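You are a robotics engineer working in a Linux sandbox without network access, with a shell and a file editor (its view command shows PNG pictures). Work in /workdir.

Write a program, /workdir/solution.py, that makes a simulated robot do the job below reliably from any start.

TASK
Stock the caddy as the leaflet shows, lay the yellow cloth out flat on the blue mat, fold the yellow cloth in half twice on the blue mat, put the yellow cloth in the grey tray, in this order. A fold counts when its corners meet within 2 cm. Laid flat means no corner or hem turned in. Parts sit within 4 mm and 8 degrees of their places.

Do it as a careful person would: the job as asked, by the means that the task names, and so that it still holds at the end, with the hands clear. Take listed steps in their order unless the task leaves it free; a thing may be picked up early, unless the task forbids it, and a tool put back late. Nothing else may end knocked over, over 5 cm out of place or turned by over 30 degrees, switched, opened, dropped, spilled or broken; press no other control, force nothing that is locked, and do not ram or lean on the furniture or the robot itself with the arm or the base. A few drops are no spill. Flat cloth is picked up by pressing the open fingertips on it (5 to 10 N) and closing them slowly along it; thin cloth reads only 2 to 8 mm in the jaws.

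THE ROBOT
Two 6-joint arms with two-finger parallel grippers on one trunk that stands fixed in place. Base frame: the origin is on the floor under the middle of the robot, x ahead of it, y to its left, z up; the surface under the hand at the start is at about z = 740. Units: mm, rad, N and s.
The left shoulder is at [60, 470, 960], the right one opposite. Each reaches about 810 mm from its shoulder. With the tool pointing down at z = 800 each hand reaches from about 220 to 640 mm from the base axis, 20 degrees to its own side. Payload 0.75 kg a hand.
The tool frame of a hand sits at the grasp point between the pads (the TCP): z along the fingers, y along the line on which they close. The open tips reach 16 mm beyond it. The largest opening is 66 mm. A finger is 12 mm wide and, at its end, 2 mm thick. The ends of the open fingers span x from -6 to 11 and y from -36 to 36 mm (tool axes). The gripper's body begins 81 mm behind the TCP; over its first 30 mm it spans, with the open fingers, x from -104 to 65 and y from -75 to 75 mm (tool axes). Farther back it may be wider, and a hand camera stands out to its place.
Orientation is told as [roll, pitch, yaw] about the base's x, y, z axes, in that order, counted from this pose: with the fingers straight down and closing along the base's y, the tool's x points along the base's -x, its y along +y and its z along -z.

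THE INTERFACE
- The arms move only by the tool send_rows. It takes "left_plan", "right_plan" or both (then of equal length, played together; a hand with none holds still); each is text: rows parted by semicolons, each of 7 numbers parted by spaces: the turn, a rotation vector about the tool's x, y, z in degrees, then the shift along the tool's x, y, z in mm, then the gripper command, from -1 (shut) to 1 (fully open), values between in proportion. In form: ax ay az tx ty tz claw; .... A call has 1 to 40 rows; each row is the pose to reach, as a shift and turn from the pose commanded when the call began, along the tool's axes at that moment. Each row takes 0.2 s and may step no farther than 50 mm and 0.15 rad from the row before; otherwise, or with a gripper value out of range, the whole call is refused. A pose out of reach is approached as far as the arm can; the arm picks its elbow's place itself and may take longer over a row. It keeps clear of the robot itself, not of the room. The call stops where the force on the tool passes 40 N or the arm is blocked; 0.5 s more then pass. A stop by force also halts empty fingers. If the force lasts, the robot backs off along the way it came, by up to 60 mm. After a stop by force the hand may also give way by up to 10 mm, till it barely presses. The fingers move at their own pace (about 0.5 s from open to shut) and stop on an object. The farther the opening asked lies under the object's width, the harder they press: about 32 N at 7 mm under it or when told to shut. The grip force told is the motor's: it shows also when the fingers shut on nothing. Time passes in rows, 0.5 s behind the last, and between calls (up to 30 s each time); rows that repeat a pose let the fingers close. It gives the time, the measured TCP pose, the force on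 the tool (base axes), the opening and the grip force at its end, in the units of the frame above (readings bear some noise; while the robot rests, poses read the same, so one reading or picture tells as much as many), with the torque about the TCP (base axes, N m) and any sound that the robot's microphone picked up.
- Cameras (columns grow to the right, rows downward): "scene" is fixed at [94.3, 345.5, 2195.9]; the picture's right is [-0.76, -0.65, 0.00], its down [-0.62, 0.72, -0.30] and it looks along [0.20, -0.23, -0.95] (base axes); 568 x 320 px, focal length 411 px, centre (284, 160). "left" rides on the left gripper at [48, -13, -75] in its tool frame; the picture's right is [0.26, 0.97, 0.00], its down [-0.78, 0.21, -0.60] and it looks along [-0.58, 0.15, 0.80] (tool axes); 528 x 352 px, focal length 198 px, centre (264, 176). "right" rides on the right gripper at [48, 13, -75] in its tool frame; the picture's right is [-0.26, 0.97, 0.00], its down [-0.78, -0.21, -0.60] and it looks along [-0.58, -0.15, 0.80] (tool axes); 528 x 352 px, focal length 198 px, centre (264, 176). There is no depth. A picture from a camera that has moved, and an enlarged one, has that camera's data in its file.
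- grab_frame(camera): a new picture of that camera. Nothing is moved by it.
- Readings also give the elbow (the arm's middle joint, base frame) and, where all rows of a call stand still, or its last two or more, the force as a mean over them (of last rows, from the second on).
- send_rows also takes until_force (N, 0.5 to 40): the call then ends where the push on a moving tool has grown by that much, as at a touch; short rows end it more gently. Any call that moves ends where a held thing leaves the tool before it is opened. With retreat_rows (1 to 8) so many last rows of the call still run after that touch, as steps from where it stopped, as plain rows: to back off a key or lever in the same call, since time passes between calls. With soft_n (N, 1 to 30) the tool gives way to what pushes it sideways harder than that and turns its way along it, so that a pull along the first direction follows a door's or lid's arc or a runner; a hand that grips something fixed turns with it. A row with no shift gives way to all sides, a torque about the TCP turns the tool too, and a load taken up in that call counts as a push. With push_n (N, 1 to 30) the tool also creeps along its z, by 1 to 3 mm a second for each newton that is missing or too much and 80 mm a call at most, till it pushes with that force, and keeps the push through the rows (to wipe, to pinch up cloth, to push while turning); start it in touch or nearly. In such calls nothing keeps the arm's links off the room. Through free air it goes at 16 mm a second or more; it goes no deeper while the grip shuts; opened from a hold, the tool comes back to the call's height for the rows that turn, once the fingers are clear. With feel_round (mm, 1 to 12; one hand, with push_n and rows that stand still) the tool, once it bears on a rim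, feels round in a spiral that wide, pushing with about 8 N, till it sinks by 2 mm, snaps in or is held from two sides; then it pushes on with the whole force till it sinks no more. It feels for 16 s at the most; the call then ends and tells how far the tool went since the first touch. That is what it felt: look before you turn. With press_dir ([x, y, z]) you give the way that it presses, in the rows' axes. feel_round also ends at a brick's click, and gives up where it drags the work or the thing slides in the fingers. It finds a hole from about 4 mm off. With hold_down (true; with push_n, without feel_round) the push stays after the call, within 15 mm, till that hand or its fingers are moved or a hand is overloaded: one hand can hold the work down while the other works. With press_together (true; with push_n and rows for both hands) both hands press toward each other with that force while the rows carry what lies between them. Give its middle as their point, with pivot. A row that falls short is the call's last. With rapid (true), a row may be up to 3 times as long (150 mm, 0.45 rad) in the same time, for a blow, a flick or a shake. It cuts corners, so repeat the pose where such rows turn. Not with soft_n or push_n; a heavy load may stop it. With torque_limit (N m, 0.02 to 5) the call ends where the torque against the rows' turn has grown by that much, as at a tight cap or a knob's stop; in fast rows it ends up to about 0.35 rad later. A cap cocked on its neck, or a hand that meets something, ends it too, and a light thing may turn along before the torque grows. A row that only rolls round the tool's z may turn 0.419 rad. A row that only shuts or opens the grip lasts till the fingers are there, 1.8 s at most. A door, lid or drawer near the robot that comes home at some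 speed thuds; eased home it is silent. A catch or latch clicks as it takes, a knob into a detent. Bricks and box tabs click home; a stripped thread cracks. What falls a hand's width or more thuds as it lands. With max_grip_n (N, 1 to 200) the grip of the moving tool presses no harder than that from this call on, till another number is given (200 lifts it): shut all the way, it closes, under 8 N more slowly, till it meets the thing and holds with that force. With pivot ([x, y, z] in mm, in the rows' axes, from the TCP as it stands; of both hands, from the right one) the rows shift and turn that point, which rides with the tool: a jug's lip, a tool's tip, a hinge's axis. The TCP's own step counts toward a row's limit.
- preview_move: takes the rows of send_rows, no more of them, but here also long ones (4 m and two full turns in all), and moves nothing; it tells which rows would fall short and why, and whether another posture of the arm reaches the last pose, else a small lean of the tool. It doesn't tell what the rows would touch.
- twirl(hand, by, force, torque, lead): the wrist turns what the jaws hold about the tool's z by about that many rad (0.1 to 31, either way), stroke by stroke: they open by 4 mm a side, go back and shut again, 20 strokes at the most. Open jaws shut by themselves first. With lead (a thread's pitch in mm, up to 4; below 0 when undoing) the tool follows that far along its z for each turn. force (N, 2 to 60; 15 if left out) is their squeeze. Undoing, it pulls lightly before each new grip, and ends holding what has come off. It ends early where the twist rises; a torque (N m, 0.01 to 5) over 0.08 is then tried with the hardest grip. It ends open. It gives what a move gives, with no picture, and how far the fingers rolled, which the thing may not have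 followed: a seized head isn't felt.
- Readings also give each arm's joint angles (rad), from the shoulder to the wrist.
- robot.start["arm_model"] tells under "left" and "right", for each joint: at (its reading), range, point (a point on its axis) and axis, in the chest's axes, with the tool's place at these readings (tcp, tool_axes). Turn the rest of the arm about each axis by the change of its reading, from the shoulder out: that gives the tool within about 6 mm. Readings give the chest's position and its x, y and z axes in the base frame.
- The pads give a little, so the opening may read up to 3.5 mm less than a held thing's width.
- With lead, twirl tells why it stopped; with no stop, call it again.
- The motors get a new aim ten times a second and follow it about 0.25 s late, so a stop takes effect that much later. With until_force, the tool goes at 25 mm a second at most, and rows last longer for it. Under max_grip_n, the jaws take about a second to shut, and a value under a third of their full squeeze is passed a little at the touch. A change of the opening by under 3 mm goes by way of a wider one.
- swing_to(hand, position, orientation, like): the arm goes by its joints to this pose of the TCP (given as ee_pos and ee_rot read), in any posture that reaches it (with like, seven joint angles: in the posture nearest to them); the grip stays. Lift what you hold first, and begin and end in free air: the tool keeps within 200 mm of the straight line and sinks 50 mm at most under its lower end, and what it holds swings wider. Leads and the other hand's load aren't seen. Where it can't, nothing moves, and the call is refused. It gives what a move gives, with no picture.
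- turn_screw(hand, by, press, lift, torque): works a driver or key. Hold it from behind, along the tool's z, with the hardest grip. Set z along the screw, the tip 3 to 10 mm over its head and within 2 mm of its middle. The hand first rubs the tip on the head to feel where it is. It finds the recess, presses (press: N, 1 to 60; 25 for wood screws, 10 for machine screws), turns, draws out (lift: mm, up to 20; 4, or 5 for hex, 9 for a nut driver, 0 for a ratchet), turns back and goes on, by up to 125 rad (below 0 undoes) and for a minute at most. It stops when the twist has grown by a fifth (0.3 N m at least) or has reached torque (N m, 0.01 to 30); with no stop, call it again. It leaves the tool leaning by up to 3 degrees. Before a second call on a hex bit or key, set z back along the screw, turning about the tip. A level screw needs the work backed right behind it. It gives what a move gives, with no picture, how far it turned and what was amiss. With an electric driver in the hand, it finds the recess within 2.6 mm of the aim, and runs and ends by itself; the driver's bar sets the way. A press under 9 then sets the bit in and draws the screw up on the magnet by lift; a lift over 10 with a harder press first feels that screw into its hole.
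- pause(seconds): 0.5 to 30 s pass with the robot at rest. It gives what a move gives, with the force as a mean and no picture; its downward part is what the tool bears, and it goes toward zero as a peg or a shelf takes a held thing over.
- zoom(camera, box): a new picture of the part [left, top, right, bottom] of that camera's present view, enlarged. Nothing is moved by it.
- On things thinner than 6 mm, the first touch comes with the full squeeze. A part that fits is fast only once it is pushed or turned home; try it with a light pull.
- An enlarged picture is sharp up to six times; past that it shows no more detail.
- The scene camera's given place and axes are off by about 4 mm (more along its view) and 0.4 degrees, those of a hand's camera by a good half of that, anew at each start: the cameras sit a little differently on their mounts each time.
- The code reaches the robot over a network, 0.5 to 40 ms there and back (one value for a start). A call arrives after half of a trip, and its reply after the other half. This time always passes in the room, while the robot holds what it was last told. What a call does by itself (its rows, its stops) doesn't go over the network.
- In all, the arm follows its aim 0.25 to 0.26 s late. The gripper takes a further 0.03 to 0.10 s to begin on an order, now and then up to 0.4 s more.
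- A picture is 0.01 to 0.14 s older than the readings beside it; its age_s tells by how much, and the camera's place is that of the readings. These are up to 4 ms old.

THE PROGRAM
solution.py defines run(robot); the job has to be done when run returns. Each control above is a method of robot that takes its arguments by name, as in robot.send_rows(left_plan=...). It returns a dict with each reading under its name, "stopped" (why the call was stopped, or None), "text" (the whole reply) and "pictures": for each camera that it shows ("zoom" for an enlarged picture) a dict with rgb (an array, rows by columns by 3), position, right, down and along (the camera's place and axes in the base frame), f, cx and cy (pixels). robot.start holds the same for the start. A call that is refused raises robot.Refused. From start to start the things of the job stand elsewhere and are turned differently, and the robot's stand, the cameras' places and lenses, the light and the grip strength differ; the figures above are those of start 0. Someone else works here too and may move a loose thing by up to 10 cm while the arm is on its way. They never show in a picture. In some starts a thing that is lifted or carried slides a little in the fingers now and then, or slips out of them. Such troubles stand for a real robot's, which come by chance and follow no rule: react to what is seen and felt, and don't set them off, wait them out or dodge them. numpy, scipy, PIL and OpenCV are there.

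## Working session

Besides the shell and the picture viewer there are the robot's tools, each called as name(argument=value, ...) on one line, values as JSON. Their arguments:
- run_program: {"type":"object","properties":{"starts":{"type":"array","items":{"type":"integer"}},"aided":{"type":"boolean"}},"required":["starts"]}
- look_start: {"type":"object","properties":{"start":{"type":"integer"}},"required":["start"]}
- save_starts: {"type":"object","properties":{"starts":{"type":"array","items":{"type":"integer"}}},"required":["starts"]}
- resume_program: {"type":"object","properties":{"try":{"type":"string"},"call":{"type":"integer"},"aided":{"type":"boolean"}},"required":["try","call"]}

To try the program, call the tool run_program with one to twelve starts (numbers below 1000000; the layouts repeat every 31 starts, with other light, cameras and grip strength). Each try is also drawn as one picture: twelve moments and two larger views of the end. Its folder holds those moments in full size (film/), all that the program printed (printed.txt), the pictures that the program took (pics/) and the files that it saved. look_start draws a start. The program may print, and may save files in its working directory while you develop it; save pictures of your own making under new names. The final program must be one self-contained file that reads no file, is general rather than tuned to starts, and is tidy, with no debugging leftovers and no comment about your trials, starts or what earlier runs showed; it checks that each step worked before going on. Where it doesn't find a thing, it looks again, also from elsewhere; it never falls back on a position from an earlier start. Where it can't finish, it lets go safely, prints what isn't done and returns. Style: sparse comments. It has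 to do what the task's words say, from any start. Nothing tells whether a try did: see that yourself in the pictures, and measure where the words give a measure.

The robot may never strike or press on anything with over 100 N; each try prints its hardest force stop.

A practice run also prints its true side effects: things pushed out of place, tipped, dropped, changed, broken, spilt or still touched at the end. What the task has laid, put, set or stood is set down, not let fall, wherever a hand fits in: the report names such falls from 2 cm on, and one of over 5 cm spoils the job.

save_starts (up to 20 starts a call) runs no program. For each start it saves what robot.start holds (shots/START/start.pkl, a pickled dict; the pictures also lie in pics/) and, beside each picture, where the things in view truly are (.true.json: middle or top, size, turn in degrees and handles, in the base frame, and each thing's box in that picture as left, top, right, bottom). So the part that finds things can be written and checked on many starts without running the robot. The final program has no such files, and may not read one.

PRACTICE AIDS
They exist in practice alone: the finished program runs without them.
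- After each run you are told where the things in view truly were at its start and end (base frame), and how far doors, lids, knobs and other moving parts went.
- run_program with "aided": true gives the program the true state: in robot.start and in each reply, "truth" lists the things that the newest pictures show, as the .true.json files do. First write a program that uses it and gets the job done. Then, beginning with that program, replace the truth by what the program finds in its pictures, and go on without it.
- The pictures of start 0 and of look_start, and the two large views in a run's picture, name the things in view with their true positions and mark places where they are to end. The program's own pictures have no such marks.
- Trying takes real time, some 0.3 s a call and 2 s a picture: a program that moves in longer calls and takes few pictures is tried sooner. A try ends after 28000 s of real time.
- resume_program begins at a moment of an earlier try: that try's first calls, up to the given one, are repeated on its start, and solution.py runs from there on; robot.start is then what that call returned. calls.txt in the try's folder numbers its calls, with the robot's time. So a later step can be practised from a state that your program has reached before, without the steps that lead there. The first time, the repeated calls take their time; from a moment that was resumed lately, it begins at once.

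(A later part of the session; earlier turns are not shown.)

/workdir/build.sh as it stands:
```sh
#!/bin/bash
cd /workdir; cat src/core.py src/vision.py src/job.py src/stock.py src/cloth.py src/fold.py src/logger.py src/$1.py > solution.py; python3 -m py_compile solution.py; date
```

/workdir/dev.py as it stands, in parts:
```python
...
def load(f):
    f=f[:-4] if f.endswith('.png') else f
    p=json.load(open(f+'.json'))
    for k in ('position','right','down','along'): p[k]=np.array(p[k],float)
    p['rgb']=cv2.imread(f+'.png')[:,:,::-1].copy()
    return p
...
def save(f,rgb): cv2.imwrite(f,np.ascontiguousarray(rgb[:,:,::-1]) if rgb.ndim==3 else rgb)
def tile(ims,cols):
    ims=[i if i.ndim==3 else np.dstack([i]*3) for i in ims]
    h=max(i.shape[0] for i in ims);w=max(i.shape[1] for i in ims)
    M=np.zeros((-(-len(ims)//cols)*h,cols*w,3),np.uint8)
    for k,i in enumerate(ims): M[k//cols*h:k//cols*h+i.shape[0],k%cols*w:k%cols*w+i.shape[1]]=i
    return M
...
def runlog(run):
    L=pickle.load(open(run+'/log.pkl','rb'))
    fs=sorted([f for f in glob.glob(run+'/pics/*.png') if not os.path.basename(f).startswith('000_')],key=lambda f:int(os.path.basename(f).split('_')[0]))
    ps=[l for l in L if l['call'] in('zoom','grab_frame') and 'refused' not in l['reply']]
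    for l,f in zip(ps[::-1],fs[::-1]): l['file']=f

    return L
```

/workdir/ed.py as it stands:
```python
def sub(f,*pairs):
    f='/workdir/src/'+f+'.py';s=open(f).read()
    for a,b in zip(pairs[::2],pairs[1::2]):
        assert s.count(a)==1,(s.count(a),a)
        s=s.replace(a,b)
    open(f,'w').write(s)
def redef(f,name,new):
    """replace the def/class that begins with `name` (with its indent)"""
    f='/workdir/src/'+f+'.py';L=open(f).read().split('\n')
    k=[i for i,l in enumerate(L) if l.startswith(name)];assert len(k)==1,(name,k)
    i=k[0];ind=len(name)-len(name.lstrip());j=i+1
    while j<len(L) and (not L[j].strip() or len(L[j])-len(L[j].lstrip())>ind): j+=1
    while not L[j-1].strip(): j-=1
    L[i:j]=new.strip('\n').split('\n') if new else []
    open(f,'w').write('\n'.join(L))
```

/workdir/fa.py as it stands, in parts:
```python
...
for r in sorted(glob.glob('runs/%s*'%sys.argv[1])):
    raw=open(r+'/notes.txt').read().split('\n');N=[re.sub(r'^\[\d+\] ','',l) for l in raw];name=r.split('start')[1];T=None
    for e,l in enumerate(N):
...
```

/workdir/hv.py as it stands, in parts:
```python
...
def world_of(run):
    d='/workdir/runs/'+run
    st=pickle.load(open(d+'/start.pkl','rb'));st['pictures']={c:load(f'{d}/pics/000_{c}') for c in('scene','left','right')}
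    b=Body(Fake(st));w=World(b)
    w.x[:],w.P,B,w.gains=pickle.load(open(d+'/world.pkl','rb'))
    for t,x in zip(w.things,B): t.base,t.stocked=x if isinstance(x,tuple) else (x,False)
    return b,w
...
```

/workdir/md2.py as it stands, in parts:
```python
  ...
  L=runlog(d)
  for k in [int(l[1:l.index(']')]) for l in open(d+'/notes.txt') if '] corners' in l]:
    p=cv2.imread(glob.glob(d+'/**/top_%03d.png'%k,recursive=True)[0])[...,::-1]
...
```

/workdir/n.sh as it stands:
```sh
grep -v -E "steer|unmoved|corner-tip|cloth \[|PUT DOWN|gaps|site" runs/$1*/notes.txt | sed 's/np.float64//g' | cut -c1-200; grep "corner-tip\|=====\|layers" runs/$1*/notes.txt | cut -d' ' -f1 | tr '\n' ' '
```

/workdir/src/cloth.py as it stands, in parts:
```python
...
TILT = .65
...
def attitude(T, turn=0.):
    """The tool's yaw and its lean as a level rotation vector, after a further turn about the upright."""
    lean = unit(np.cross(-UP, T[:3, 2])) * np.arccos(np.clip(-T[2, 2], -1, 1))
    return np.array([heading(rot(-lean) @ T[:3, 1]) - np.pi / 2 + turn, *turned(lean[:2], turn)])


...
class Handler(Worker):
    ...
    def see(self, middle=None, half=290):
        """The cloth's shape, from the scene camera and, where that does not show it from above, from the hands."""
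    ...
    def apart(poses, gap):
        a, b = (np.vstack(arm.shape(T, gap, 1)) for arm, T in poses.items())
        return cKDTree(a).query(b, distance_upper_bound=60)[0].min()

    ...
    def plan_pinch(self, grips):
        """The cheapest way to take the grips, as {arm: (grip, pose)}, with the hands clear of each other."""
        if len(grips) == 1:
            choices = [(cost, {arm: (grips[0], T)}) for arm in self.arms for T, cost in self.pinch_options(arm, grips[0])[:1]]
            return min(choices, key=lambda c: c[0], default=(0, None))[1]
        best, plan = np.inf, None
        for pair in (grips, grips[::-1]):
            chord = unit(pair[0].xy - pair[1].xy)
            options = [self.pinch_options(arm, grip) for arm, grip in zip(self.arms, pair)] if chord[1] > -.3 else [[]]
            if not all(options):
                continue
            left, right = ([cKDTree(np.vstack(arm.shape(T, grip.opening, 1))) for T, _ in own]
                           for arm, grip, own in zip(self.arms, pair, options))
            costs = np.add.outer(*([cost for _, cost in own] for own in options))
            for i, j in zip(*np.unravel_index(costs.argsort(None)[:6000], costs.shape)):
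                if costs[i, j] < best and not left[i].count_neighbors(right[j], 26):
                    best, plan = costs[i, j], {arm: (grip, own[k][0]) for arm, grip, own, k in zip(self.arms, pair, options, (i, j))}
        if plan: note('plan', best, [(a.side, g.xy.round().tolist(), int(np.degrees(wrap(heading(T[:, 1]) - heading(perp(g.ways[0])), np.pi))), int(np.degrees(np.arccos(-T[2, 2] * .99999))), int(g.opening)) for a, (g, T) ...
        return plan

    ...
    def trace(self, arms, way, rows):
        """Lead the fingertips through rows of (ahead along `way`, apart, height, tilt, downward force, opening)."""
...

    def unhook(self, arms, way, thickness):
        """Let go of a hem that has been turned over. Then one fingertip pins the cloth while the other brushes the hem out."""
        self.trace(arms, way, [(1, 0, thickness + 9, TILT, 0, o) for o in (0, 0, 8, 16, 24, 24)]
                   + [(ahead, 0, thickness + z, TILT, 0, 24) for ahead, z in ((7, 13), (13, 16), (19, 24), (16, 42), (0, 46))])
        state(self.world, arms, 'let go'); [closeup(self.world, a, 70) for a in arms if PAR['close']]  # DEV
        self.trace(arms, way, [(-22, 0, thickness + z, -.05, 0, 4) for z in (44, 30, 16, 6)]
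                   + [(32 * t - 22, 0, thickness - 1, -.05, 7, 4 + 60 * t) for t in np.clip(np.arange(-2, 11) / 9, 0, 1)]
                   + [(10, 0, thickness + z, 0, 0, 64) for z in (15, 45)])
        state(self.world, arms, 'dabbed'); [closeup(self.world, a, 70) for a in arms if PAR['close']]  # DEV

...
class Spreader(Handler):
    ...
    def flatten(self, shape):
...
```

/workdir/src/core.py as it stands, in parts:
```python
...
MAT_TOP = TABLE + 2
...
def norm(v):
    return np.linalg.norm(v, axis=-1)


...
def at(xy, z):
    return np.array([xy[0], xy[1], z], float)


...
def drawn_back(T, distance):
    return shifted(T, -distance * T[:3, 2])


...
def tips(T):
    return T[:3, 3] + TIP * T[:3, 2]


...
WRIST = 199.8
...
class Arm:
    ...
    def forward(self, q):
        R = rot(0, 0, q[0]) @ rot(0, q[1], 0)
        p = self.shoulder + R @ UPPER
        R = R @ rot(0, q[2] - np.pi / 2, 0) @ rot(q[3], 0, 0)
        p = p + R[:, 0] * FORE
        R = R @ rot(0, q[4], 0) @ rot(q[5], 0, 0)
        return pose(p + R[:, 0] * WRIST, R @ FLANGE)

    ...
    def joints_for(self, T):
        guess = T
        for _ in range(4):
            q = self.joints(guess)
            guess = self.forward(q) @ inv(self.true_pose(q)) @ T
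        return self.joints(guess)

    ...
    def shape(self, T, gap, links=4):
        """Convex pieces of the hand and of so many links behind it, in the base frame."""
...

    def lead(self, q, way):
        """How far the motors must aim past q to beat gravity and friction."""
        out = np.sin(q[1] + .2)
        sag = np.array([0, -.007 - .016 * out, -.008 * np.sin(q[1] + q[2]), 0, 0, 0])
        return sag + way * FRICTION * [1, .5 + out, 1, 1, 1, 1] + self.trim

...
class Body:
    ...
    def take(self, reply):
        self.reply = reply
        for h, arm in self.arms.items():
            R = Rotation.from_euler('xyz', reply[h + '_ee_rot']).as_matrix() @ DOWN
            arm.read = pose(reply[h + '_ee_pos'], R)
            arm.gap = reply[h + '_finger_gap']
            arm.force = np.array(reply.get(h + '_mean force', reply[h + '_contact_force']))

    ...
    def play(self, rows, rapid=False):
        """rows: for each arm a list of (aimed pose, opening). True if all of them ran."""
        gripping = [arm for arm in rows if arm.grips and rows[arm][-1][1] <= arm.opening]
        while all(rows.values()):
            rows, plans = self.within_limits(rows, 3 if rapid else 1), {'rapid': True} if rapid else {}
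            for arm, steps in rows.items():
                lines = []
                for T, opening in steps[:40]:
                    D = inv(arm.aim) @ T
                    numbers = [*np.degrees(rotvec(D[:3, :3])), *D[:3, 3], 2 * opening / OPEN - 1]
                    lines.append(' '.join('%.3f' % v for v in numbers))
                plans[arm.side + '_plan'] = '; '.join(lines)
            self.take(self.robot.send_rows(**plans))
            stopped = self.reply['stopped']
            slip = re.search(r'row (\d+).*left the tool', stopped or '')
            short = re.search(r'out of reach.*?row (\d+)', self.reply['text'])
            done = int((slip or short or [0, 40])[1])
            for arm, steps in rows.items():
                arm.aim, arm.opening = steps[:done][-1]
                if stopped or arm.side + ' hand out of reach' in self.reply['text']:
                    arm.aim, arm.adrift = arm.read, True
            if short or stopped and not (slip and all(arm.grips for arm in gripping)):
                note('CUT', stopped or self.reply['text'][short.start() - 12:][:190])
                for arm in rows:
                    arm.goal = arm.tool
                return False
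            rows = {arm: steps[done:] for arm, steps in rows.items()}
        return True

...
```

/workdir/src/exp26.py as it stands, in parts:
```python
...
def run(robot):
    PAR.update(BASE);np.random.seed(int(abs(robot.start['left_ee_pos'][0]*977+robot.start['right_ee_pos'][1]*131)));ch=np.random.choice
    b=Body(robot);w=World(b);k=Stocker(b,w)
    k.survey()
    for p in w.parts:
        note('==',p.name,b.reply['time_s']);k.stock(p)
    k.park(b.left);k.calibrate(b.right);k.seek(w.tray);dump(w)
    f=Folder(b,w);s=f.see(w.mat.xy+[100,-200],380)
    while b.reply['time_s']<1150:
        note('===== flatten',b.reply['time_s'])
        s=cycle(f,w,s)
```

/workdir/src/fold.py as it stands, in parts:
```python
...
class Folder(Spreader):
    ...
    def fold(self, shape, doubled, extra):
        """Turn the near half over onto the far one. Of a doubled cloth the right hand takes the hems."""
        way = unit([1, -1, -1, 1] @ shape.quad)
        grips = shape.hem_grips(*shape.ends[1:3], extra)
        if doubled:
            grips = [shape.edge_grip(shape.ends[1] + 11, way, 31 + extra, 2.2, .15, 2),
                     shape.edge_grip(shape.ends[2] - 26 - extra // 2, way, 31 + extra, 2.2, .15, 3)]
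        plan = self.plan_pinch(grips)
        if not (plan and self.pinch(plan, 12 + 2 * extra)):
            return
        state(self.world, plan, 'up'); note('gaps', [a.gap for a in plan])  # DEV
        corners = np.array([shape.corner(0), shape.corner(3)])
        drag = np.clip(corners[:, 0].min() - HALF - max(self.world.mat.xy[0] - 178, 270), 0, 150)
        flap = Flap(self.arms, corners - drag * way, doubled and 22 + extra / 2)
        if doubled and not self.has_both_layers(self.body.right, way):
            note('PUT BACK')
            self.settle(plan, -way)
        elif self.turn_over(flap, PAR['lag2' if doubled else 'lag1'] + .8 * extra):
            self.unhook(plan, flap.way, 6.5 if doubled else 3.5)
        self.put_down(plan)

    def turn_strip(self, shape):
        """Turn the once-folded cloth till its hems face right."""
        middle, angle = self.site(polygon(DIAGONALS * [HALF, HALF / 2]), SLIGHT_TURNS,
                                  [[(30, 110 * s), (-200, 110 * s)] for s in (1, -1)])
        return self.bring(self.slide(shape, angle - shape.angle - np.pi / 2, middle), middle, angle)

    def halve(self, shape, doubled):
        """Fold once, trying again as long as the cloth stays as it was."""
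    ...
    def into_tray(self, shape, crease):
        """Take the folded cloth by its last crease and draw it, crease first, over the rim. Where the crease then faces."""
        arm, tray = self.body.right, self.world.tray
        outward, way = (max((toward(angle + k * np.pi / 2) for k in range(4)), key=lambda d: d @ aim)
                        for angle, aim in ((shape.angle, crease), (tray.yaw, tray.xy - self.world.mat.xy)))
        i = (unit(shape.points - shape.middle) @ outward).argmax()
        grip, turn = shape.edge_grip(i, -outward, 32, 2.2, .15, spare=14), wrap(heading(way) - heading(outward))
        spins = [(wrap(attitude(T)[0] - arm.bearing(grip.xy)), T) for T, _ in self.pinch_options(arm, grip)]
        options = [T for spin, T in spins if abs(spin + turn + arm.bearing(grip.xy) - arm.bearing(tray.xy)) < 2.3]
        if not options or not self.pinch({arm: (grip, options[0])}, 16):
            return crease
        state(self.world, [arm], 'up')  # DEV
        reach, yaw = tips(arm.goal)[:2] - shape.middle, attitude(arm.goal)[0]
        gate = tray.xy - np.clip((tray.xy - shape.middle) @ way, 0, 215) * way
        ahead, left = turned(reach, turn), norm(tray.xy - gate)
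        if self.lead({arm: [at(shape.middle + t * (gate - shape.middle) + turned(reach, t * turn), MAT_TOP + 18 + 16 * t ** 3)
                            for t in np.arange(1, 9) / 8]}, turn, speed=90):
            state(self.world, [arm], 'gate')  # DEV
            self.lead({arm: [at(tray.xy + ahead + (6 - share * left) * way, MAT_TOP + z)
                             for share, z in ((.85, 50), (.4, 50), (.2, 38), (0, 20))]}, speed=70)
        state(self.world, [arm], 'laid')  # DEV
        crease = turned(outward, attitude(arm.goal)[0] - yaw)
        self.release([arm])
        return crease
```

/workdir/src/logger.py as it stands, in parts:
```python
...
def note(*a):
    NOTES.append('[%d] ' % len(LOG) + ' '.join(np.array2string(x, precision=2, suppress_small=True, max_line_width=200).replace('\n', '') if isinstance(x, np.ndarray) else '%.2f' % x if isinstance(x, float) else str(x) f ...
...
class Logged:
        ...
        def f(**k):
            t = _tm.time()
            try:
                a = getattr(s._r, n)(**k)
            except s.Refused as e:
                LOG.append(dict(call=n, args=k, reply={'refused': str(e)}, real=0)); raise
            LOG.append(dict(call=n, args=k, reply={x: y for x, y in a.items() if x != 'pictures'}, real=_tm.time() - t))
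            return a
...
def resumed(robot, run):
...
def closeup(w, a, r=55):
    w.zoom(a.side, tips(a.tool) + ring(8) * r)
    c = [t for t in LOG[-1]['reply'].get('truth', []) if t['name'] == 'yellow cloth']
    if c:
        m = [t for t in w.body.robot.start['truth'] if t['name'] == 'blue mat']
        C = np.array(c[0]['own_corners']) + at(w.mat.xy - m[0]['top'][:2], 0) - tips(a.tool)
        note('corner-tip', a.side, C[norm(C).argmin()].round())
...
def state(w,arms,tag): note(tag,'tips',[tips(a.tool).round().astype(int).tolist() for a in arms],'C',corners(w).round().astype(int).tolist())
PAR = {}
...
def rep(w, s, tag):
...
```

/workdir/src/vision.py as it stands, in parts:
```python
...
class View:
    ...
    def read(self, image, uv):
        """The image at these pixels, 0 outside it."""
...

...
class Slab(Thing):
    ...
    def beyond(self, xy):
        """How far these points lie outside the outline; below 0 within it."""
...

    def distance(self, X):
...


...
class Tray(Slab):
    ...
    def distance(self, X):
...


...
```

View /workdir/v/a.png

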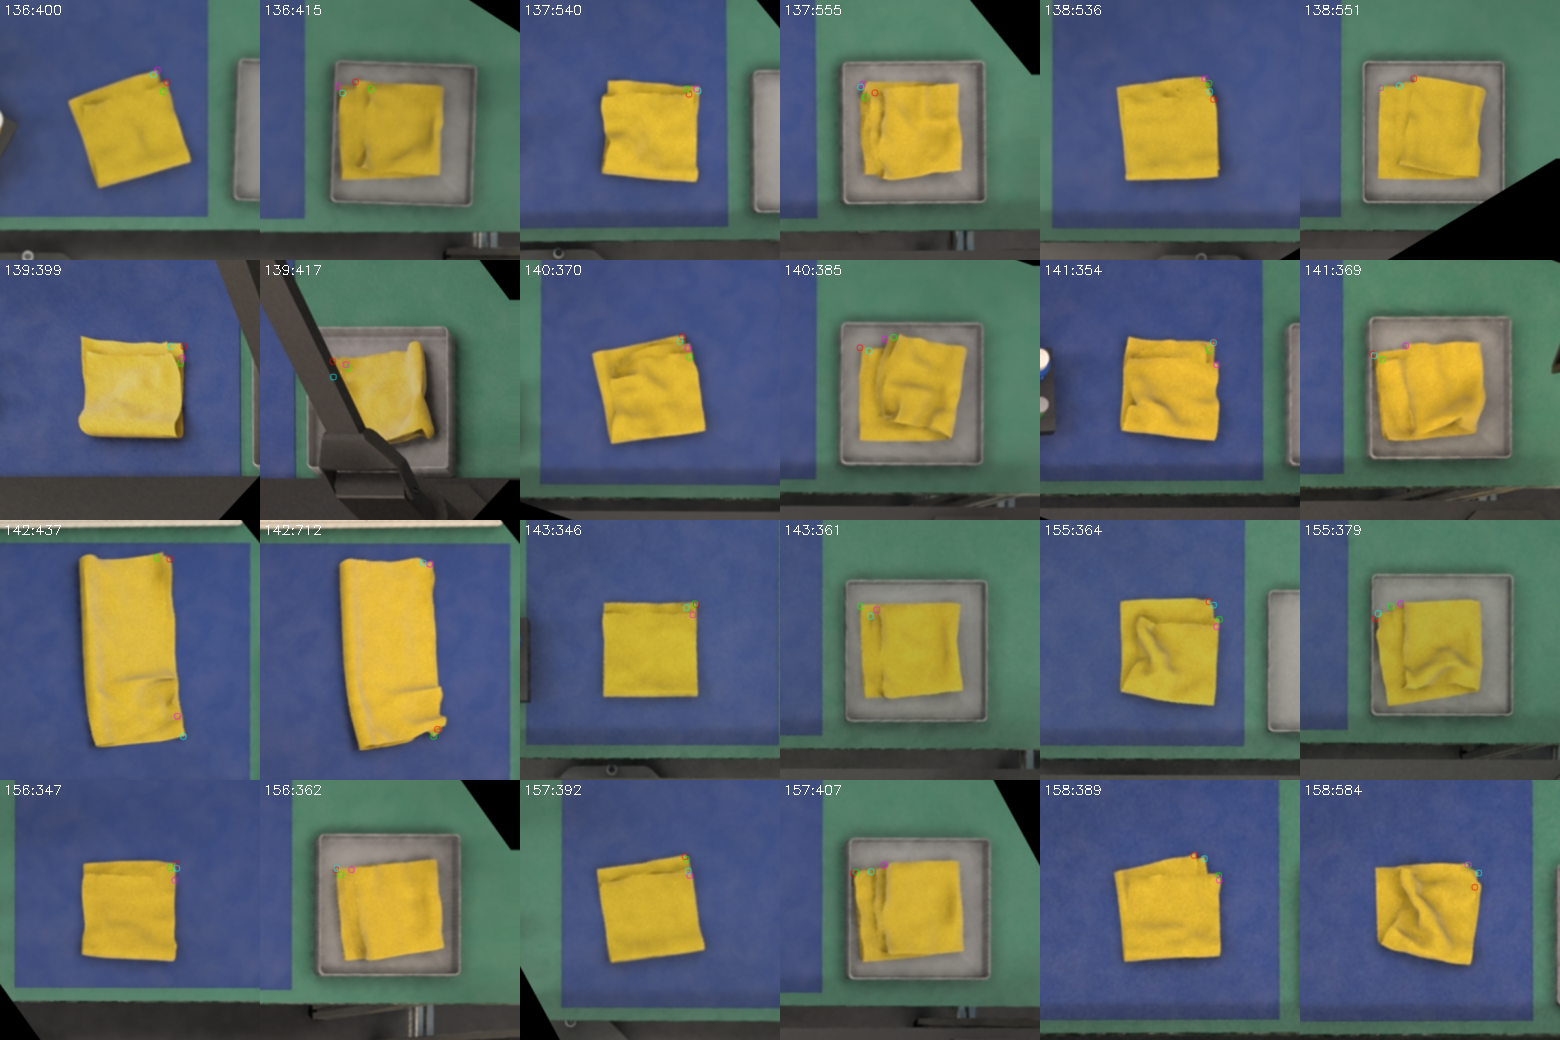

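```bash
cd /workdir && for r in 139 140 155; do grep -B2 -A3 UNJAM runs/100_start$r/notes.txt | grep -E "CUT|plan|nipped|MISSED" | cut -c1-230| head -5; done; echo; grep -A22 "===== turned" runs/100_start142/notes.txt | grep -E "CUT|plan|nipped|MISSED|unmoved|turned" | cut -c1-250 | head -9; grep -B3 -A2 STOPPED runs/100_start142/notes.txt | cut -c1-200; cat > mv.py <<'E'
# mv.py NNN size cols : last sighting views of fold 2
from dev import *
import sys,re
S=int(sys.argv[2]);ims=[]
for d in sorted(glob.glob('runs/'+sys.argv[1]+'*')):
    L=runlog(d);N=open(d+'/notes.txt').read().split('\n')
    for e,l in enumerate(N):
        if '===== fold2' in l:
            b=max(i for i in range(e) if '=====' in N[i]);c=[int(l[1:l.index(']')]) for l in N[b:e] if '] corner ' in l]
            for k in c[-2:]:
                p=load(L[k-1]['file'])['rgb'][:230,120:420];p=cv2.resize(p,(S,S*23//30),interpolation=cv2.INTER_AREA);cv2.putText(p,d.split('start')[1]+':%d'%k,(3,14),0,.45,(255,255,255),1);ims.append(p)
save('v/a.png',tile(ims,int(sys.argv[3])))
E
python mv.py 100 260 6
```

```text
[8] CUT ]
[345] CUT ]
[305] CUT ]
[324] plan 15.03 [('left', [314.0, 50.0], -8, 22, 45), ('right', [315.0, -41.0], 0, 6, 45)]
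[325] CUT ]
[327] CUT ]

[359] ===== turned 3d [275.  23. 277.   7.] xy [275.  20. 277.   7.] diag [273. 279.] sides [290. 139. 273. 132.] ang [121.  99. 107. 143.] area 199.75
[363] plan 14.38 [('left', [312.0, 48.0], -8, 22, 40), ('right', [323.0, -55.0], 8, 6, 40)]
[365] unmoved 0.955
[366] unmoved 0.955
[368] CUT ]
[370] nipped [0.0, 1.6] [[15.0, 7.0, 11.0], [12.0, -8.0, 5.0]] [[-3.0, 4.0, 2.0], [-3.0, -5.0, 2.0]]
[370] MISSED [0.0, 1.6]
[371] CUT ]
[373] CUT ]
[252] unmoved 0.955
[253] unmoved 15.3151
[257] CUT stopped in row 7 (right hand): the force on the tool passed its limit at 40 N (the readings are from after the stop); the commanded pose is now the measured one
[257] STOPPED stopped in row 7 (right hand): the force on the tool passed its limit at 40 N (the readings are from after the stop); the commanded pose is now the measured one
[258] nipped [1.9, 0.0] [[-2.0, -4.0, 5.0], [0.0, -0.0, 2.0]] [[1.0, -2.0, 3.0], [0.0, 1.0, 2.0]]
[258] MISSED [1.9, 0.0]
```

View /workdir/v/a.png

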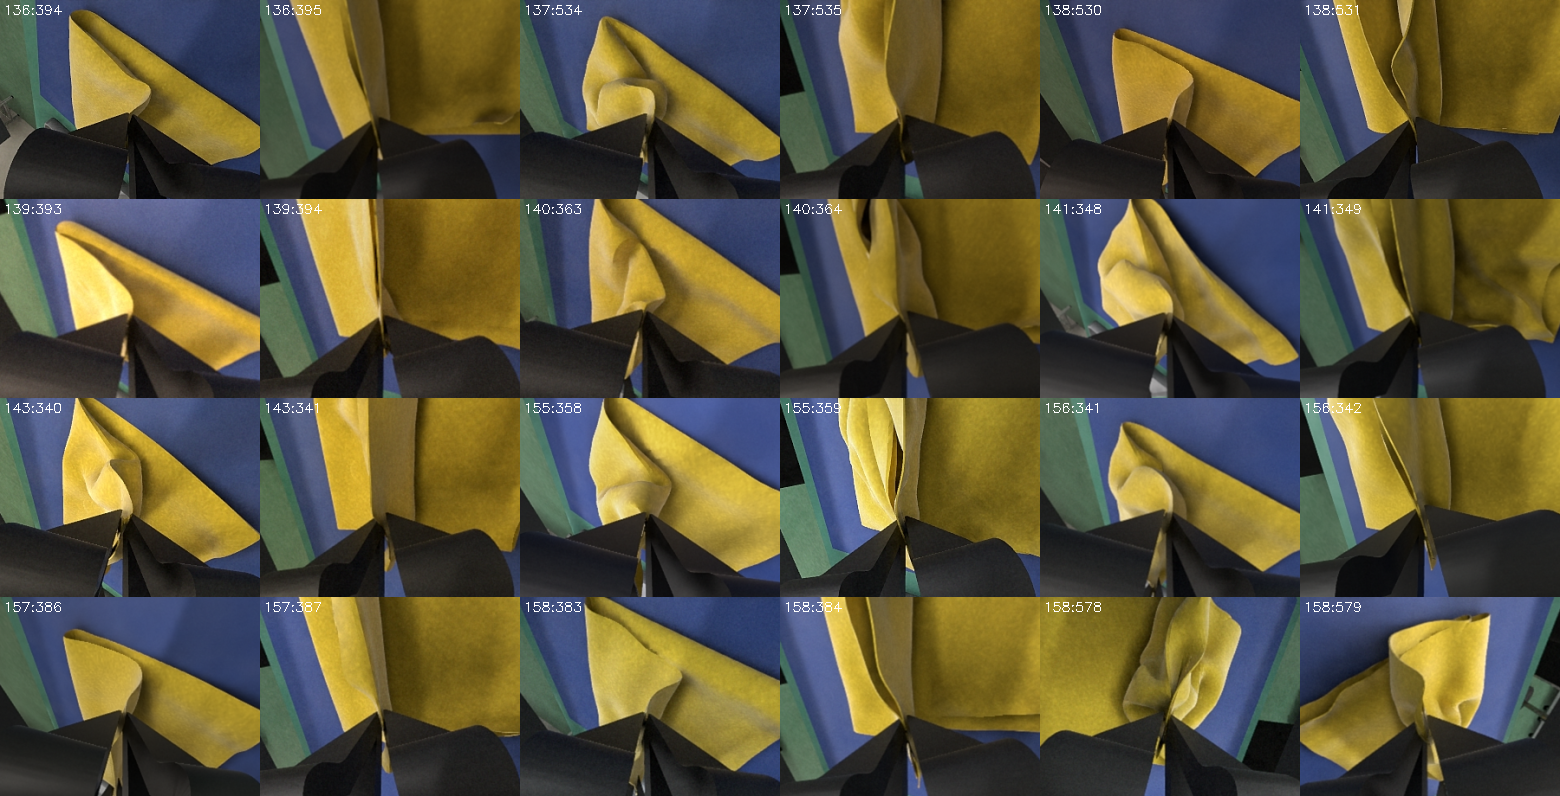

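```bash
cd /workdir && cat > ct.py <<'E'
from dev import *
import sys,re
for d in sorted(glob.glob('runs/'+sys.argv[1]+'*')):
    L=runlog(d);n=0
    for i,l in enumerate(L):
        t=l['reply'].get('text','')
        if 'out of reach' in t and n<int(sys.argv[2]):
            n+=1;k=t.index('out of reach');print(d.split('start')[1],i+1,t[max(0,k-14):k+230].split('\n')[0], len(list(l['args'].values())[0].split(';')))
E
python ct.py 100 3; python - <<'E'
from hv import *
for run,calls in (('100_start142',(364,367,368)),('100_start140',(343,344,345)),('100_start155',(304,305,325)),('100_start143',(329,330,331))):
    b,w=world_of(run);L=runlog('runs/'+run)
    for c in calls:
        if 'left_ee_pos' not in L[c-1]['reply']: continue
        b.take(L[c-1]['reply']);A,B=[a.shape(a.read,a.gap,1) for a in (b.left,b.right)]
        D=np.array([[cKDTree(x).query(y)[0].min() for y in B] for x in A])
        print(run,c,D.min().round(),np.unravel_index(D.argmin(),D.shape),[np.degrees(attitude(a.read)).round().tolist() for a in (b.left,b.right)],(tips(b.left.read)-tips(b.right.read)).round(),(tips(b.left.tool)-tips(b.right.tool)).round(),b.left.gap)
E
```

```text
139 7 .9] 15
139 8 .1] 3
139 9 .0] 5
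140 343 .0] 20
140 345 .0] 4
142 368 .9] 3
142 371 .1] 1
142 373 .2] 3
155 303 .1] 26
155 305 .0] 4
155 310 .2] 3
100_start142 364 21.0 (np.int64(6), np.int64(7)) [[-101.0, -21.0, -2.0], [-76.0, 5.0, -4.0]] [-17.  91.   2.] [-10. 103.   5.] 63.7
100_start142 367 21.0 (np.int64(6), np.int64(7)) [[-101.0, -22.0, -2.0], [-76.0, 5.0, -4.0]] [-19.  92.   1.] [-12. 104.   4.] 39.7
100_start142 368 21.0 (np.int64(6), np.int64(7)) [[-101.0, -21.0, -2.0], [-76.0, 5.0, -4.0]] [-18.  92.   2.] [-11. 105.   5.] 39.7
100_start140 343 18.0 (np.int64(6), np.int64(8)) [[-89.0, -20.0, -6.0], [-73.0, 6.0, -3.0]] [-20.  91.  30.] [-18.  98.  34.] 66.0
100_start140 344 26.0 (np.int64(6), np.int64(8)) [[-89.0, -21.0, -7.0], [-74.0, 6.0, -3.0]] [-32. 107.  63.] [-30. 114.  67.] 66.0
100_start140 345 15.0 (np.int64(6), np.int64(7)) [[-91.0, -22.0, -6.0], [-74.0, 6.0, -3.0]] [-25.  79.  13.] [-22.  86.  17.] 66.0
100_start155 304 41.0 (np.int64(0), np.int64(5)) [[-97.0, -21.0, -2.0], [-89.0, 8.0, -2.0]] [-12. 103.  34.] [ -9. 110.  38.] 66.0
100_start155 305 25.0 (np.int64(6), np.int64(7)) [[-98.0, -22.0, -2.0], [-89.0, 8.0, -2.0]] [-2. 85. 12.] [ 1. 93. 17.] 66.0
100_start155 325 22.0 (np.int64(6), np.int64(7)) [[-97.0, -20.0, -1.0], [-90.0, 8.0, -2.0]] [-3. 89.  3.] [ 1. 96.  7.] 66.0
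100_start143 329 24.0 (np.int64(6), np.int64(7)) [[-84.0, -23.0, -5.0], [-75.0, 5.0, -2.0]] [-2. 90.  8.] [-0. 99.  2.] 39.1
100_start143 330 17.0 (np.int64(6), np.int64(7)) [[-86.0, -22.0, -4.0], [-75.0, 5.0, -2.0]] [-11.  85.   7.] [-10.  93.   1.] 3.4
100_start143 331 22.0 (np.int64(6), np.int64(7)) [[-85.0, -23.0, -5.0], [-75.0, 5.0, -2.0]] [-4. 88.  8.] [-2. 96.  2.] 2.7
```

```bash
cd /workdir && sed -i "s/t\[max(0,k-14):k+230\].split('\\\\n')\[0\]/t[max(0,k-11):k+260].replace('\\\\n',' ')/" ct.py; python ct.py 100 3 | cut -c1-290; python - <<'E'
from hv import *
for d in sorted(glob.glob('runs/100*')):
    b,w=world_of(d[5:]);L=runlog(d);o=[]
    for c,l in enumerate(L):
        if 'left_ee_pos' not in l['reply'] or norm(np.subtract(l['reply']['left_ee_pos'],l['reply']['right_ee_pos']))>150: continue
        b.take(l['reply']);A,B=[a.shape(a.read,a.gap,1) for a in (b.left,b.right)]
        wr=[drawn_back(a.read,WRIST)[:3,3] for a in (b.left,b.right)];cut='out of reach' in l['reply']['text']
        if tips(b.left.read)[2]<775 and b.left.gap>30: o.append('%s%d/%d/%d'%('*'*cut,norm(b.left.read[:3,3]-b.right.read[:3,3]),norm(wr[0]-wr[1]),cKDTree(np.vstack(A)).query(np.vstack(B))[0].min()))
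    print(d[14:],*o[:12])
E
```

```text
139 7  left hand out of reach, approached as far as the arm can: row 12 (row 12: joint 5 at its end (1 is at the shoulder); short by 7.0 mm and 0.052 rad) right_ee_pos: [329.0, -636.7, 1030.5] right_ee_rot: [-0.005, -0.003, -0.552] right_contact_force: [-1.0, 1.6, -0.9] right_ 15
139 8  left hand out of reach, approached as far as the arm can: row 2 (row 2: joint 5 at its end (1 is at the shoulder); short by 13.0 mm and 0.0 rad) right_ee_pos: [329.0, -636.7, 1030.6] right_ee_rot: [-0.005, -0.003, -0.552] right_contact_force: [-2.2, 1.1, -0.3] right_wri 3
139 9  left hand out of reach, approached as far as the arm can: row 2 (row 2: joint 5 at its end (1 is at the shoulder); short by 8.0 mm and 0.052 rad) right_ee_pos: [329.1, -636.8, 1030.6] right_ee_rot: [-0.005, -0.003, -0.552] right_contact_force: [-2.4, 1.0, 0.3] right_wri 5
140 343  left hand out of reach, approached as far as the arm can: row 19 (row 19: the arm would meet the other arm; short by 9.0 mm and 0.035 rad) right_ee_pos: [317.0, -80.8, 812.3] right_ee_rot: [0.073, 0.084, -1.279] right_contact_force: [-2.6, -3.7, 2.0] right_wrist_torque: 20
140 345  left hand out of reach, approached as far as the arm can: row 3 (row 3: the arm would meet the other arm; short by 7.0 mm and 0.0 rad) right_ee_pos: [317.7, -79.5, 812.1] right_ee_rot: [0.077, 0.084, -1.29] right_contact_force: [-3.8, -3.2, 1.3] right_wrist_torque: [0.0 4
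142 368  left hand out of reach, approached as far as the arm can: row 1 (row 1: the arm would meet the other arm; short by 3.0 mm and 0.0 rad) right_ee_pos: [325.1, -49.3, 776.4] right_ee_rot: [0.085, 0.061, -1.318] right_contact_force: [0.7, 0.2, 3.0] right_wrist_torque: [-0.1 3
142 371  left hand out of reach, approached as far as the arm can: row 1 (row 1: the arm would meet the other arm; short by 13.0 mm and 0.035 rad) right_ee_pos: [341.9, -52.3, 763.9] right_ee_rot: [0.07, 0.044, -1.323] right_contact_force: [-1.4, -3.1, 1.5] right_wrist_torque: [ 1
142 373  left hand out of reach, approached as far as the arm can: row 2 (row 2: the arm would meet the other arm; short by 17.0 mm and 0.0 rad) right_ee_pos: [344.6, -47.2, 801.5] right_ee_rot: [0.085, 0.065, -1.325] right_contact_force: [-1.2, 0.8, -3.4] right_wrist_torque: [0 3
155 303  left hand out of reach, approached as far as the arm can: row 25 (row 25: the arm would meet the other arm; short by 5.0 mm and 0.017 rad) right_ee_pos: [311.2, -37.4, 817.0] right_ee_rot: [0.037, 0.136, -1.559] right_contact_force: [-3.0, -4.7, 1.1] right_wrist_torque: 26
155 305  left hand out of reach, approached as far as the arm can: row 3 (row 3: the arm would meet the other arm; short by 11.0 mm and 0.0 rad) right_ee_pos: [311.4, -36.4, 817.0] right_ee_rot: [0.038, 0.138, -1.558] right_contact_force: [-2.2, -4.6, 0.4] right_wrist_torque: [0 4
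155 310  left hand out of reach, approached as far as the arm can: row 1 (row 1: the arm would meet the other arm; short by 4.0 mm and 0.0 rad) right_ee_pos: [311.6, -36.4, 808.0] right_ee_rot: [0.038, 0.134, -1.564] right_contact_force: [-0.9, -0.8, 2.0] right_wrist_torque: [-0 3
136 122/213/36 124/212/37 125/214/38
137 106/204/31 106/204/31
138 105/201/21 104/200/20 105/200/22
139 124/204/34 125/204/35 125/205/35
140 101/194/23 105/196/21 106/198/22 105/196/21 92/185/15 92/186/15
141 118/210/34 118/211/34 119/210/34
142 100/189/21 *100/188/21 113/189/24 105/185/20 94/193/17 88/190/18
143 98/197/24 98/195/23
155 103/200/22 97/196/21 99/196/19 86/203/24 89/205/20 89/205/21
156 115/218/29 117/218/33
157 101/195/23 103/198/25 103/198/25
158 103/196/26 101/194/26 103/197/28 96/231/25 95/229/22 95/229/23
```

```bash
cd /workdir && grep -n "def clearance" -A32 src/vision.py; grep -n "^class Tray" -A22 src/vision.py;  grep -n "def beyond" -A5 src/vision.py; grep -A12 "===== tray" runs/100_start156/notes.txt | cut -c1-200 | head -8
```

```text
534:    def clearance(self, X, ignore=()):
535-        """The least distance from these points to anything that stands on the bench."""
536-        least = min(60., np.maximum(X[:, 0] - PLINTH[0], X[:, 2] - PLINTH[1]).min())
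537-        for thing in self.things[1:]:
538-            if thing.base is not None and thing not in ignore and not thing.holder:
539-                local = apply(inv(thing.pose), X)
540-                local = local[norm(local[:, :2]) < thing.radius + least]
541-                least = thing.distance(local).min(initial=least)
542-        return least
196:class Tray(Slab):
197-    FLOOR = 4.
198-
199-    def __init__(self):
200-        super().__init__('grey tray', (215, 215, 20), PALE, GROUND, np.pi / 2)
201-
202-    def distance(self, X):
203-        hollow = np.minimum((self.half - 3 - abs(X[:, :2])).min(1), X[:, 2] - self.FLOOR)
204-        return np.maximum(super().distance(X), hollow)
205-
206-
207-class Caddy(Slab):
208-    FLOOR = 6.
209-    slack = (6, 6, 1, .008, .008, .06)
210-
211-    def __init__(self, parts):
212-        super().__init__('caddy', (190, 124, 34), DARK, GROUND, 2 * np.pi)
213-        self.parts = parts
214-
215-    def probes(self):
216-        (top, colour), (around, _) = super().probes()
217-        return [(top, ANY & ~GROUND if self.parts[0].stocked else colour), (around, ANY & ~DARK)]
218-
180:    def beyond(self, xy):
181-        """How far these points lie outside the outline; below 0 within it."""
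182-        return (abs((xy - self.xy) @ self.pose[:2, :2]) - self.half).max(-1)
183-
184-    def distance(self, X):
185-        d = np.c_[abs(X[:, :2]) - self.half, X[:, 2] - self.height]
[362] ===== tray 3d [ 3. 11. 18. 23.] xy [ 2. 11. 18. 23.] diag [24. 12.] sides [139. 151. 133. 153.] ang [104. 113. 110. 109.] area 149.06
[362] in -20.49 [-6.18 -4.33]
[364] ===== flatten 546.30
[364] flaw 191.91 [139. 151. 133. 153.] [3. 9. 3. 3.] over 230.31 [ -50. -368.]
[364] moves [(0.04, 'tip', 0), (0.04, 'tip', 0), (0.04, 'tip', 0)] [1.0, 1.0, 1.0, 0.7]
[364] Traceback (most recent call last):
  File "solution.py", line 2050, in run
    main(Logged(robot))
```

```bash
cd /workdir && wc -l src/{core,vision,job,stock,cloth,fold,logger}.py | tail -8; cat > e.py <<'E'
from ed import *
sub('vision','''        hollow = np.minimum((self.half - 3 - abs(X[:, :2])).min(1), X[:, 2] - self.FLOOR)
        return np.maximum(super().distance(X), hollow)''','''        return np.maximum(super().distance(X), (self.half - 3 - abs(X[:, :2])).min(1))''')
sub('core','''    def lead(self, q, way):''','''    def guarded(self, T, gap):
        """Points on hand and forearm as the robot's own guard against collisions reckons them: by the readings."""
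        return cKDTree(np.vstack(self.shape(self.forward(self.joints_for(T)), gap, 1)))

    def lead(self, q, way):''')
sub('cloth','''        a, b = (np.vstack(arm.shape(T, gap, 1)) for arm, T in poses.items())
        return cKDTree(a).query(b, distance_upper_bound=60)[0].min()''','''        a, b = (arm.guarded(T, gap) for arm, T in poses.items())
        return a.query(b.data, distance_upper_bound=60)[0].min()''',
'''            left, right = ([cKDTree(np.vstack(arm.shape(T, grip.opening, 1))) for T, _ in own]
                           for arm, grip, own in zip(self.arms, pair, options))''','''            left, right = ([arm.guarded(T, grip.opening) for T, _ in own] for arm, grip, own in zip(self.arms, pair, options))''','right[j], 26)','right[j], 30)')
redef('cloth','    def unhook','''
    def unhook(self, arms, way, thickness, pins=(22,)):
        """Let go of a hem that has been turned over. Then one fingertip pins the cloth while the other brushes it out."""
        rows = [(1, 0, thickness + 9, TILT, 0, o) for o in (0, 0, 8, 16, 24, 24)]
        rows += [(ahead, 0, thickness + z, TILT, 0, 24) for ahead, z in ((7, 13), (13, 16), (19, 24), (16, 42), (0, 46))]
        self.trace(arms, way, rows)
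        state(self.world, arms, 'let go'); [closeup(self.world, a, 90) for a in arms if PAR['close']]  # DEV
        rows = []
        for pin in pins:
            rows += [(-pin, 0, thickness + z, -.05, 0, 4) for z in (44, 30, 16, 6)]
            rows += [(32 * t - pin, 0, thickness - 1, -.05, 7, 4 + 60 * t) for t in np.clip(np.arange(-2, 11) / 9, 0, 1)]
            rows += [(32 - pin, 0, thickness + z, 0, 0, 64) for z in (15, 45)]
        self.trace(arms, way, rows)
        state(self.world, arms, 'dabbed'); [closeup(self.world, a, 90) for a in arms if PAR['close']]  # DEV
''')
sub('fold','6.5 if doubled else 3.5)',"6.5 if doubled else 3.5, PAR['pins2' if doubled else 'pins1'])",
'''            self.lead({arm: [at(tray.xy + ahead + (6 - share * left) * way, MAT_TOP + z)
                             for share, z in ((.85, 50), (.4, 50), (.2, 38), (0, 20))]}, speed=70)
''','''            H = PAR['H']
            for back, z in ((.82 * left, 50), (.58 * left, H), (H - 20, H), (0, 20)):
                self.lead({arm: [at(tray.xy + ahead + (6 - back) * way, MAT_TOP + z)]}, speed=70)
                state(self.world, [arm], 'over'); PAR['close'] and closeup(self.world, arm, 130)  # DEV
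''')
E
python e.py; cat > src/exp30.py <<'E'
BASE=dict(rounds=10,lag1=8,lag2=12,close=1,pins1=(22,),pins2=(55,22),H=85)
@logged
def run(robot):
    PAR.update(BASE);b,w,_=resumed(robot,'091_start125');f=Folder(b,w);s=f.see()
    s=f.halve(s,True);rep(w,s,'fold2')
    c=f.into_tray(s,np.array([-1,0]));s=f.see(w.tray.xy+[0,100]);rep(w,s,'tray');note('in',w.tray.beyond(s.points).max(),s.middle-w.tray.xy)
E
./build.sh exp30
```

```text
   394 src/core.py
   542 src/vision.py
   127 src/job.py
   212 src/stock.py
   615 src/cloth.py
   134 src/fold.py
    85 src/logger.py
  2109 total
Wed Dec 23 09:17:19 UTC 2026
```

resume_program(try="099_start125", call=52, aided=true)

```text
start 125: the program ran to its end; ended at 124 s after 43 calls; force stops 0; side effects: none; picture: runs/101_start125/film.png
truly, at the start (base frame, mm): cleaning caddy middle [369.0, 323.0, 757.0], turned -94.0 degrees; alcohol dispenser middle [740.0, 273.0, 789.0], turned 45.0 degrees; flux remover can middle [587.0, 228.0, 802.0], turned 25.0 degrees; lacquer bottle middle [573.0, 460.0, 786.0], turned -50.0 degrees; swab tube middle [653.0, 276.0, 792.0], turned 6.0 degrees; flux bottle middle [327.0, 96.0, 792.0], turned 149.0 degrees; solder tube middle [531.0, 203.0, 780.0], turned 97.0 degrees; yellow cloth middle [639.0, -377.0, 756.0], its own corners [[586.0, -391.0, 740.0], [625.0, -458.0, 751.0], [759.0, -335.0, 741.0], [601.0, -328.0, 741.0]], 28% lying open; blue mat top [475.0, -40.0, 742.0], turned -90.0 degrees; clean tray top [408.0, -375.0, 744.0], turned -90.0 degrees; grey tray middle [408.0, -375.0, 750.0], turned -90.0 degrees
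truly, at the end (base frame, mm): cleaning caddy middle [369.0, 323.0, 757.0], turned -94.0 degrees; alcohol dispenser middle [547.0, 321.0, 789.0], turned -90.0 degrees; flux remover can middle [587.0, 228.0, 802.0], turned 25.0 degrees; lacquer bottle middle [573.0, 460.0, 786.0], turned -50.0 degrees; swab tube middle [653.0, 276.0, 792.0], turned 6.0 degrees; flux bottle middle [327.0, 96.0, 792.0], turned 149.0 degrees; solder tube middle [531.0, 203.0, 780.0], turned 97.0 degrees; yellow cloth middle [444.0, -403.0, 756.0], its own corners [[384.0, -454.0, 760.0], [452.0, -456.0, 743.0], [559.0, -428.0, 741.0], [446.0, -309.0, 741.0]], 30% lying open; blue mat top [475.0, -40.0, 742.0], turned -90.0 degrees; clean tray top [302.0, -355.0, 744.0], turned -107.0 degrees; grey tray middle [302.0, -355.0, 750.0], turned -107.0 degrees
```

```bash
cd /workdir; bash n.sh 101 | grep -v corner
```

```text
[23] ===== fold2 3d [ 65.  78. 182. 158.] xy [ 65.  78. 182. 158.] diag [182. 133.] sides [151. 115. 191. 148.] ang [150. 144. 110. 155.] area 156.97
[29] nipped [3.1] [[20.0, 5.0, 2.0]] [[-9.0, -1.0, 17.0]]
[30] up tips [[598, -417, 762]] C [[578, -391, 741], [624, -454, 759], [765, -329, 741], [606, -320, 741]]
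[31] gate tips [[419, -450, 776]] C [[423, -464, 758], [467, -442, 780], [606, -412, 741], [504, -316, 741]]
[32] over tips [[417, -457, 792]] C [[423, -468, 773], [465, -448, 796], [599, -414, 741], [495, -317, 741]]
[34] over tips [[417, -459, 826]] C [[420, -474, 804], [465, -448, 831], [580, -419, 741], [462, -322, 741]]
[36] over tips [[417, -397, 827]] C [[418, -414, 804], [465, -388, 832], [568, -426, 741], [464, -319, 741]]
[38] over tips [[420, -460, 763]] C [[407, -459, 757], [465, -466, 768], [569, -425, 741], [456, -313, 741]]
[39] laid tips [[420, -460, 763]] C [[407, -459, 757], [465, -466, 768], [569, -425, 741], [456, -313, 741]]
[43] ===== tray 3d [159.  70. 111. 164.] xy [158.  68. 111. 164.] diag [178. 147.] sides [169. 106. 177. 149.] ang [165. 147. 140. 120.] area 156.38
[43] in 46.78 [ 49.89 -20.74]
[43] real 77.69 cpu 4.15
[23] [33] [35] [37] [39] [43] 
```

```bash
cd /workdir; cat > src/exp30.py <<'E'
BASE=dict(rounds=1,lag1=10,lag2=12,close=0,pins1=(22,),pins2=(55,22),H=85)
@logged
def run(robot):
    PAR.update(BASE);b,w,_=resumed(robot,'091_start125');f=Folder(b,w);s=f.see()
    s=f.halve(s,False);rep(w,s,'fold1');s=f.turn_strip(s);rep(w,s,'turned');PAR['close']=1
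    s=f.halve(s,True);rep(w,s,'fold2')
    c=f.into_tray(s,np.array([-1,0]));s=f.see(w.tray.xy+[0,100]);rep(w,s,'tray');note('in',w.tray.beyond(s.points).max(),s.middle-w.tray.xy)
    f.flatten(s)
E
./build.sh exp30
```

```text
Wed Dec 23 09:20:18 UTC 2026
```

resume_program(try="091_start125", call=315, aided=true)

```text
start 125: the program ran to its end; ended at 714 s after 117 calls; force stops 1, the hardest at 40 N; side effects: none; picture: runs/102_start125/film.png
truly, at the start (base frame, mm): cleaning caddy middle [369.0, 323.0, 757.0], turned -94.0 degrees; alcohol dispenser middle [740.0, 273.0, 789.0], turned 45.0 degrees; flux remover can middle [587.0, 228.0, 802.0], turned 25.0 degrees; lacquer bottle middle [573.0, 460.0, 786.0], turned -50.0 degrees; swab tube middle [653.0, 276.0, 792.0], turned 6.0 degrees; flux bottle middle [327.0, 96.0, 792.0], turned 149.0 degrees; solder tube middle [531.0, 203.0, 780.0], turned 97.0 degrees; yellow cloth middle [639.0, -377.0, 756.0], its own corners [[586.0, -391.0, 740.0], [625.0, -458.0, 751.0], [759.0, -335.0, 741.0], [601.0, -328.0, 741.0]], 28% lying open; blue mat top [475.0, -40.0, 742.0], turned -90.0 degrees; clean tray top [408.0, -375.0, 744.0], turned -90.0 degrees; grey tray middle [408.0, -375.0, 750.0], turned -90.0 degrees
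truly, at the end (base frame, mm): cleaning caddy middle [369.0, 323.0, 757.0], turned -94.0 degrees; flux remover can middle [397.0, 315.0, 807.0], turned -36.0 degrees; lacquer bottle middle [393.0, 255.0, 791.0], turned 39.0 degrees; flux bottle middle [335.0, 318.0, 795.0], turned -155.0 degrees; solder tube middle [331.0, 260.0, 785.0], turned 119.0 degrees; yellow cloth middle [510.0, -85.0, 751.0], its own corners [[532.0, 61.0, 743.0], [519.0, 62.0, 756.0], [467.0, -117.0, 747.0], [446.0, -165.0, 743.0]], 34% lying open; blue mat top [475.0, -40.0, 742.0], turned -90.0 degrees; clean tray top [408.0, -375.0, 744.0], turned -90.0 degrees; grey tray middle [408.0, -375.0, 750.0], turned -90.0 degrees
<run_path>.Failed: the cloth could not be laid flat
```

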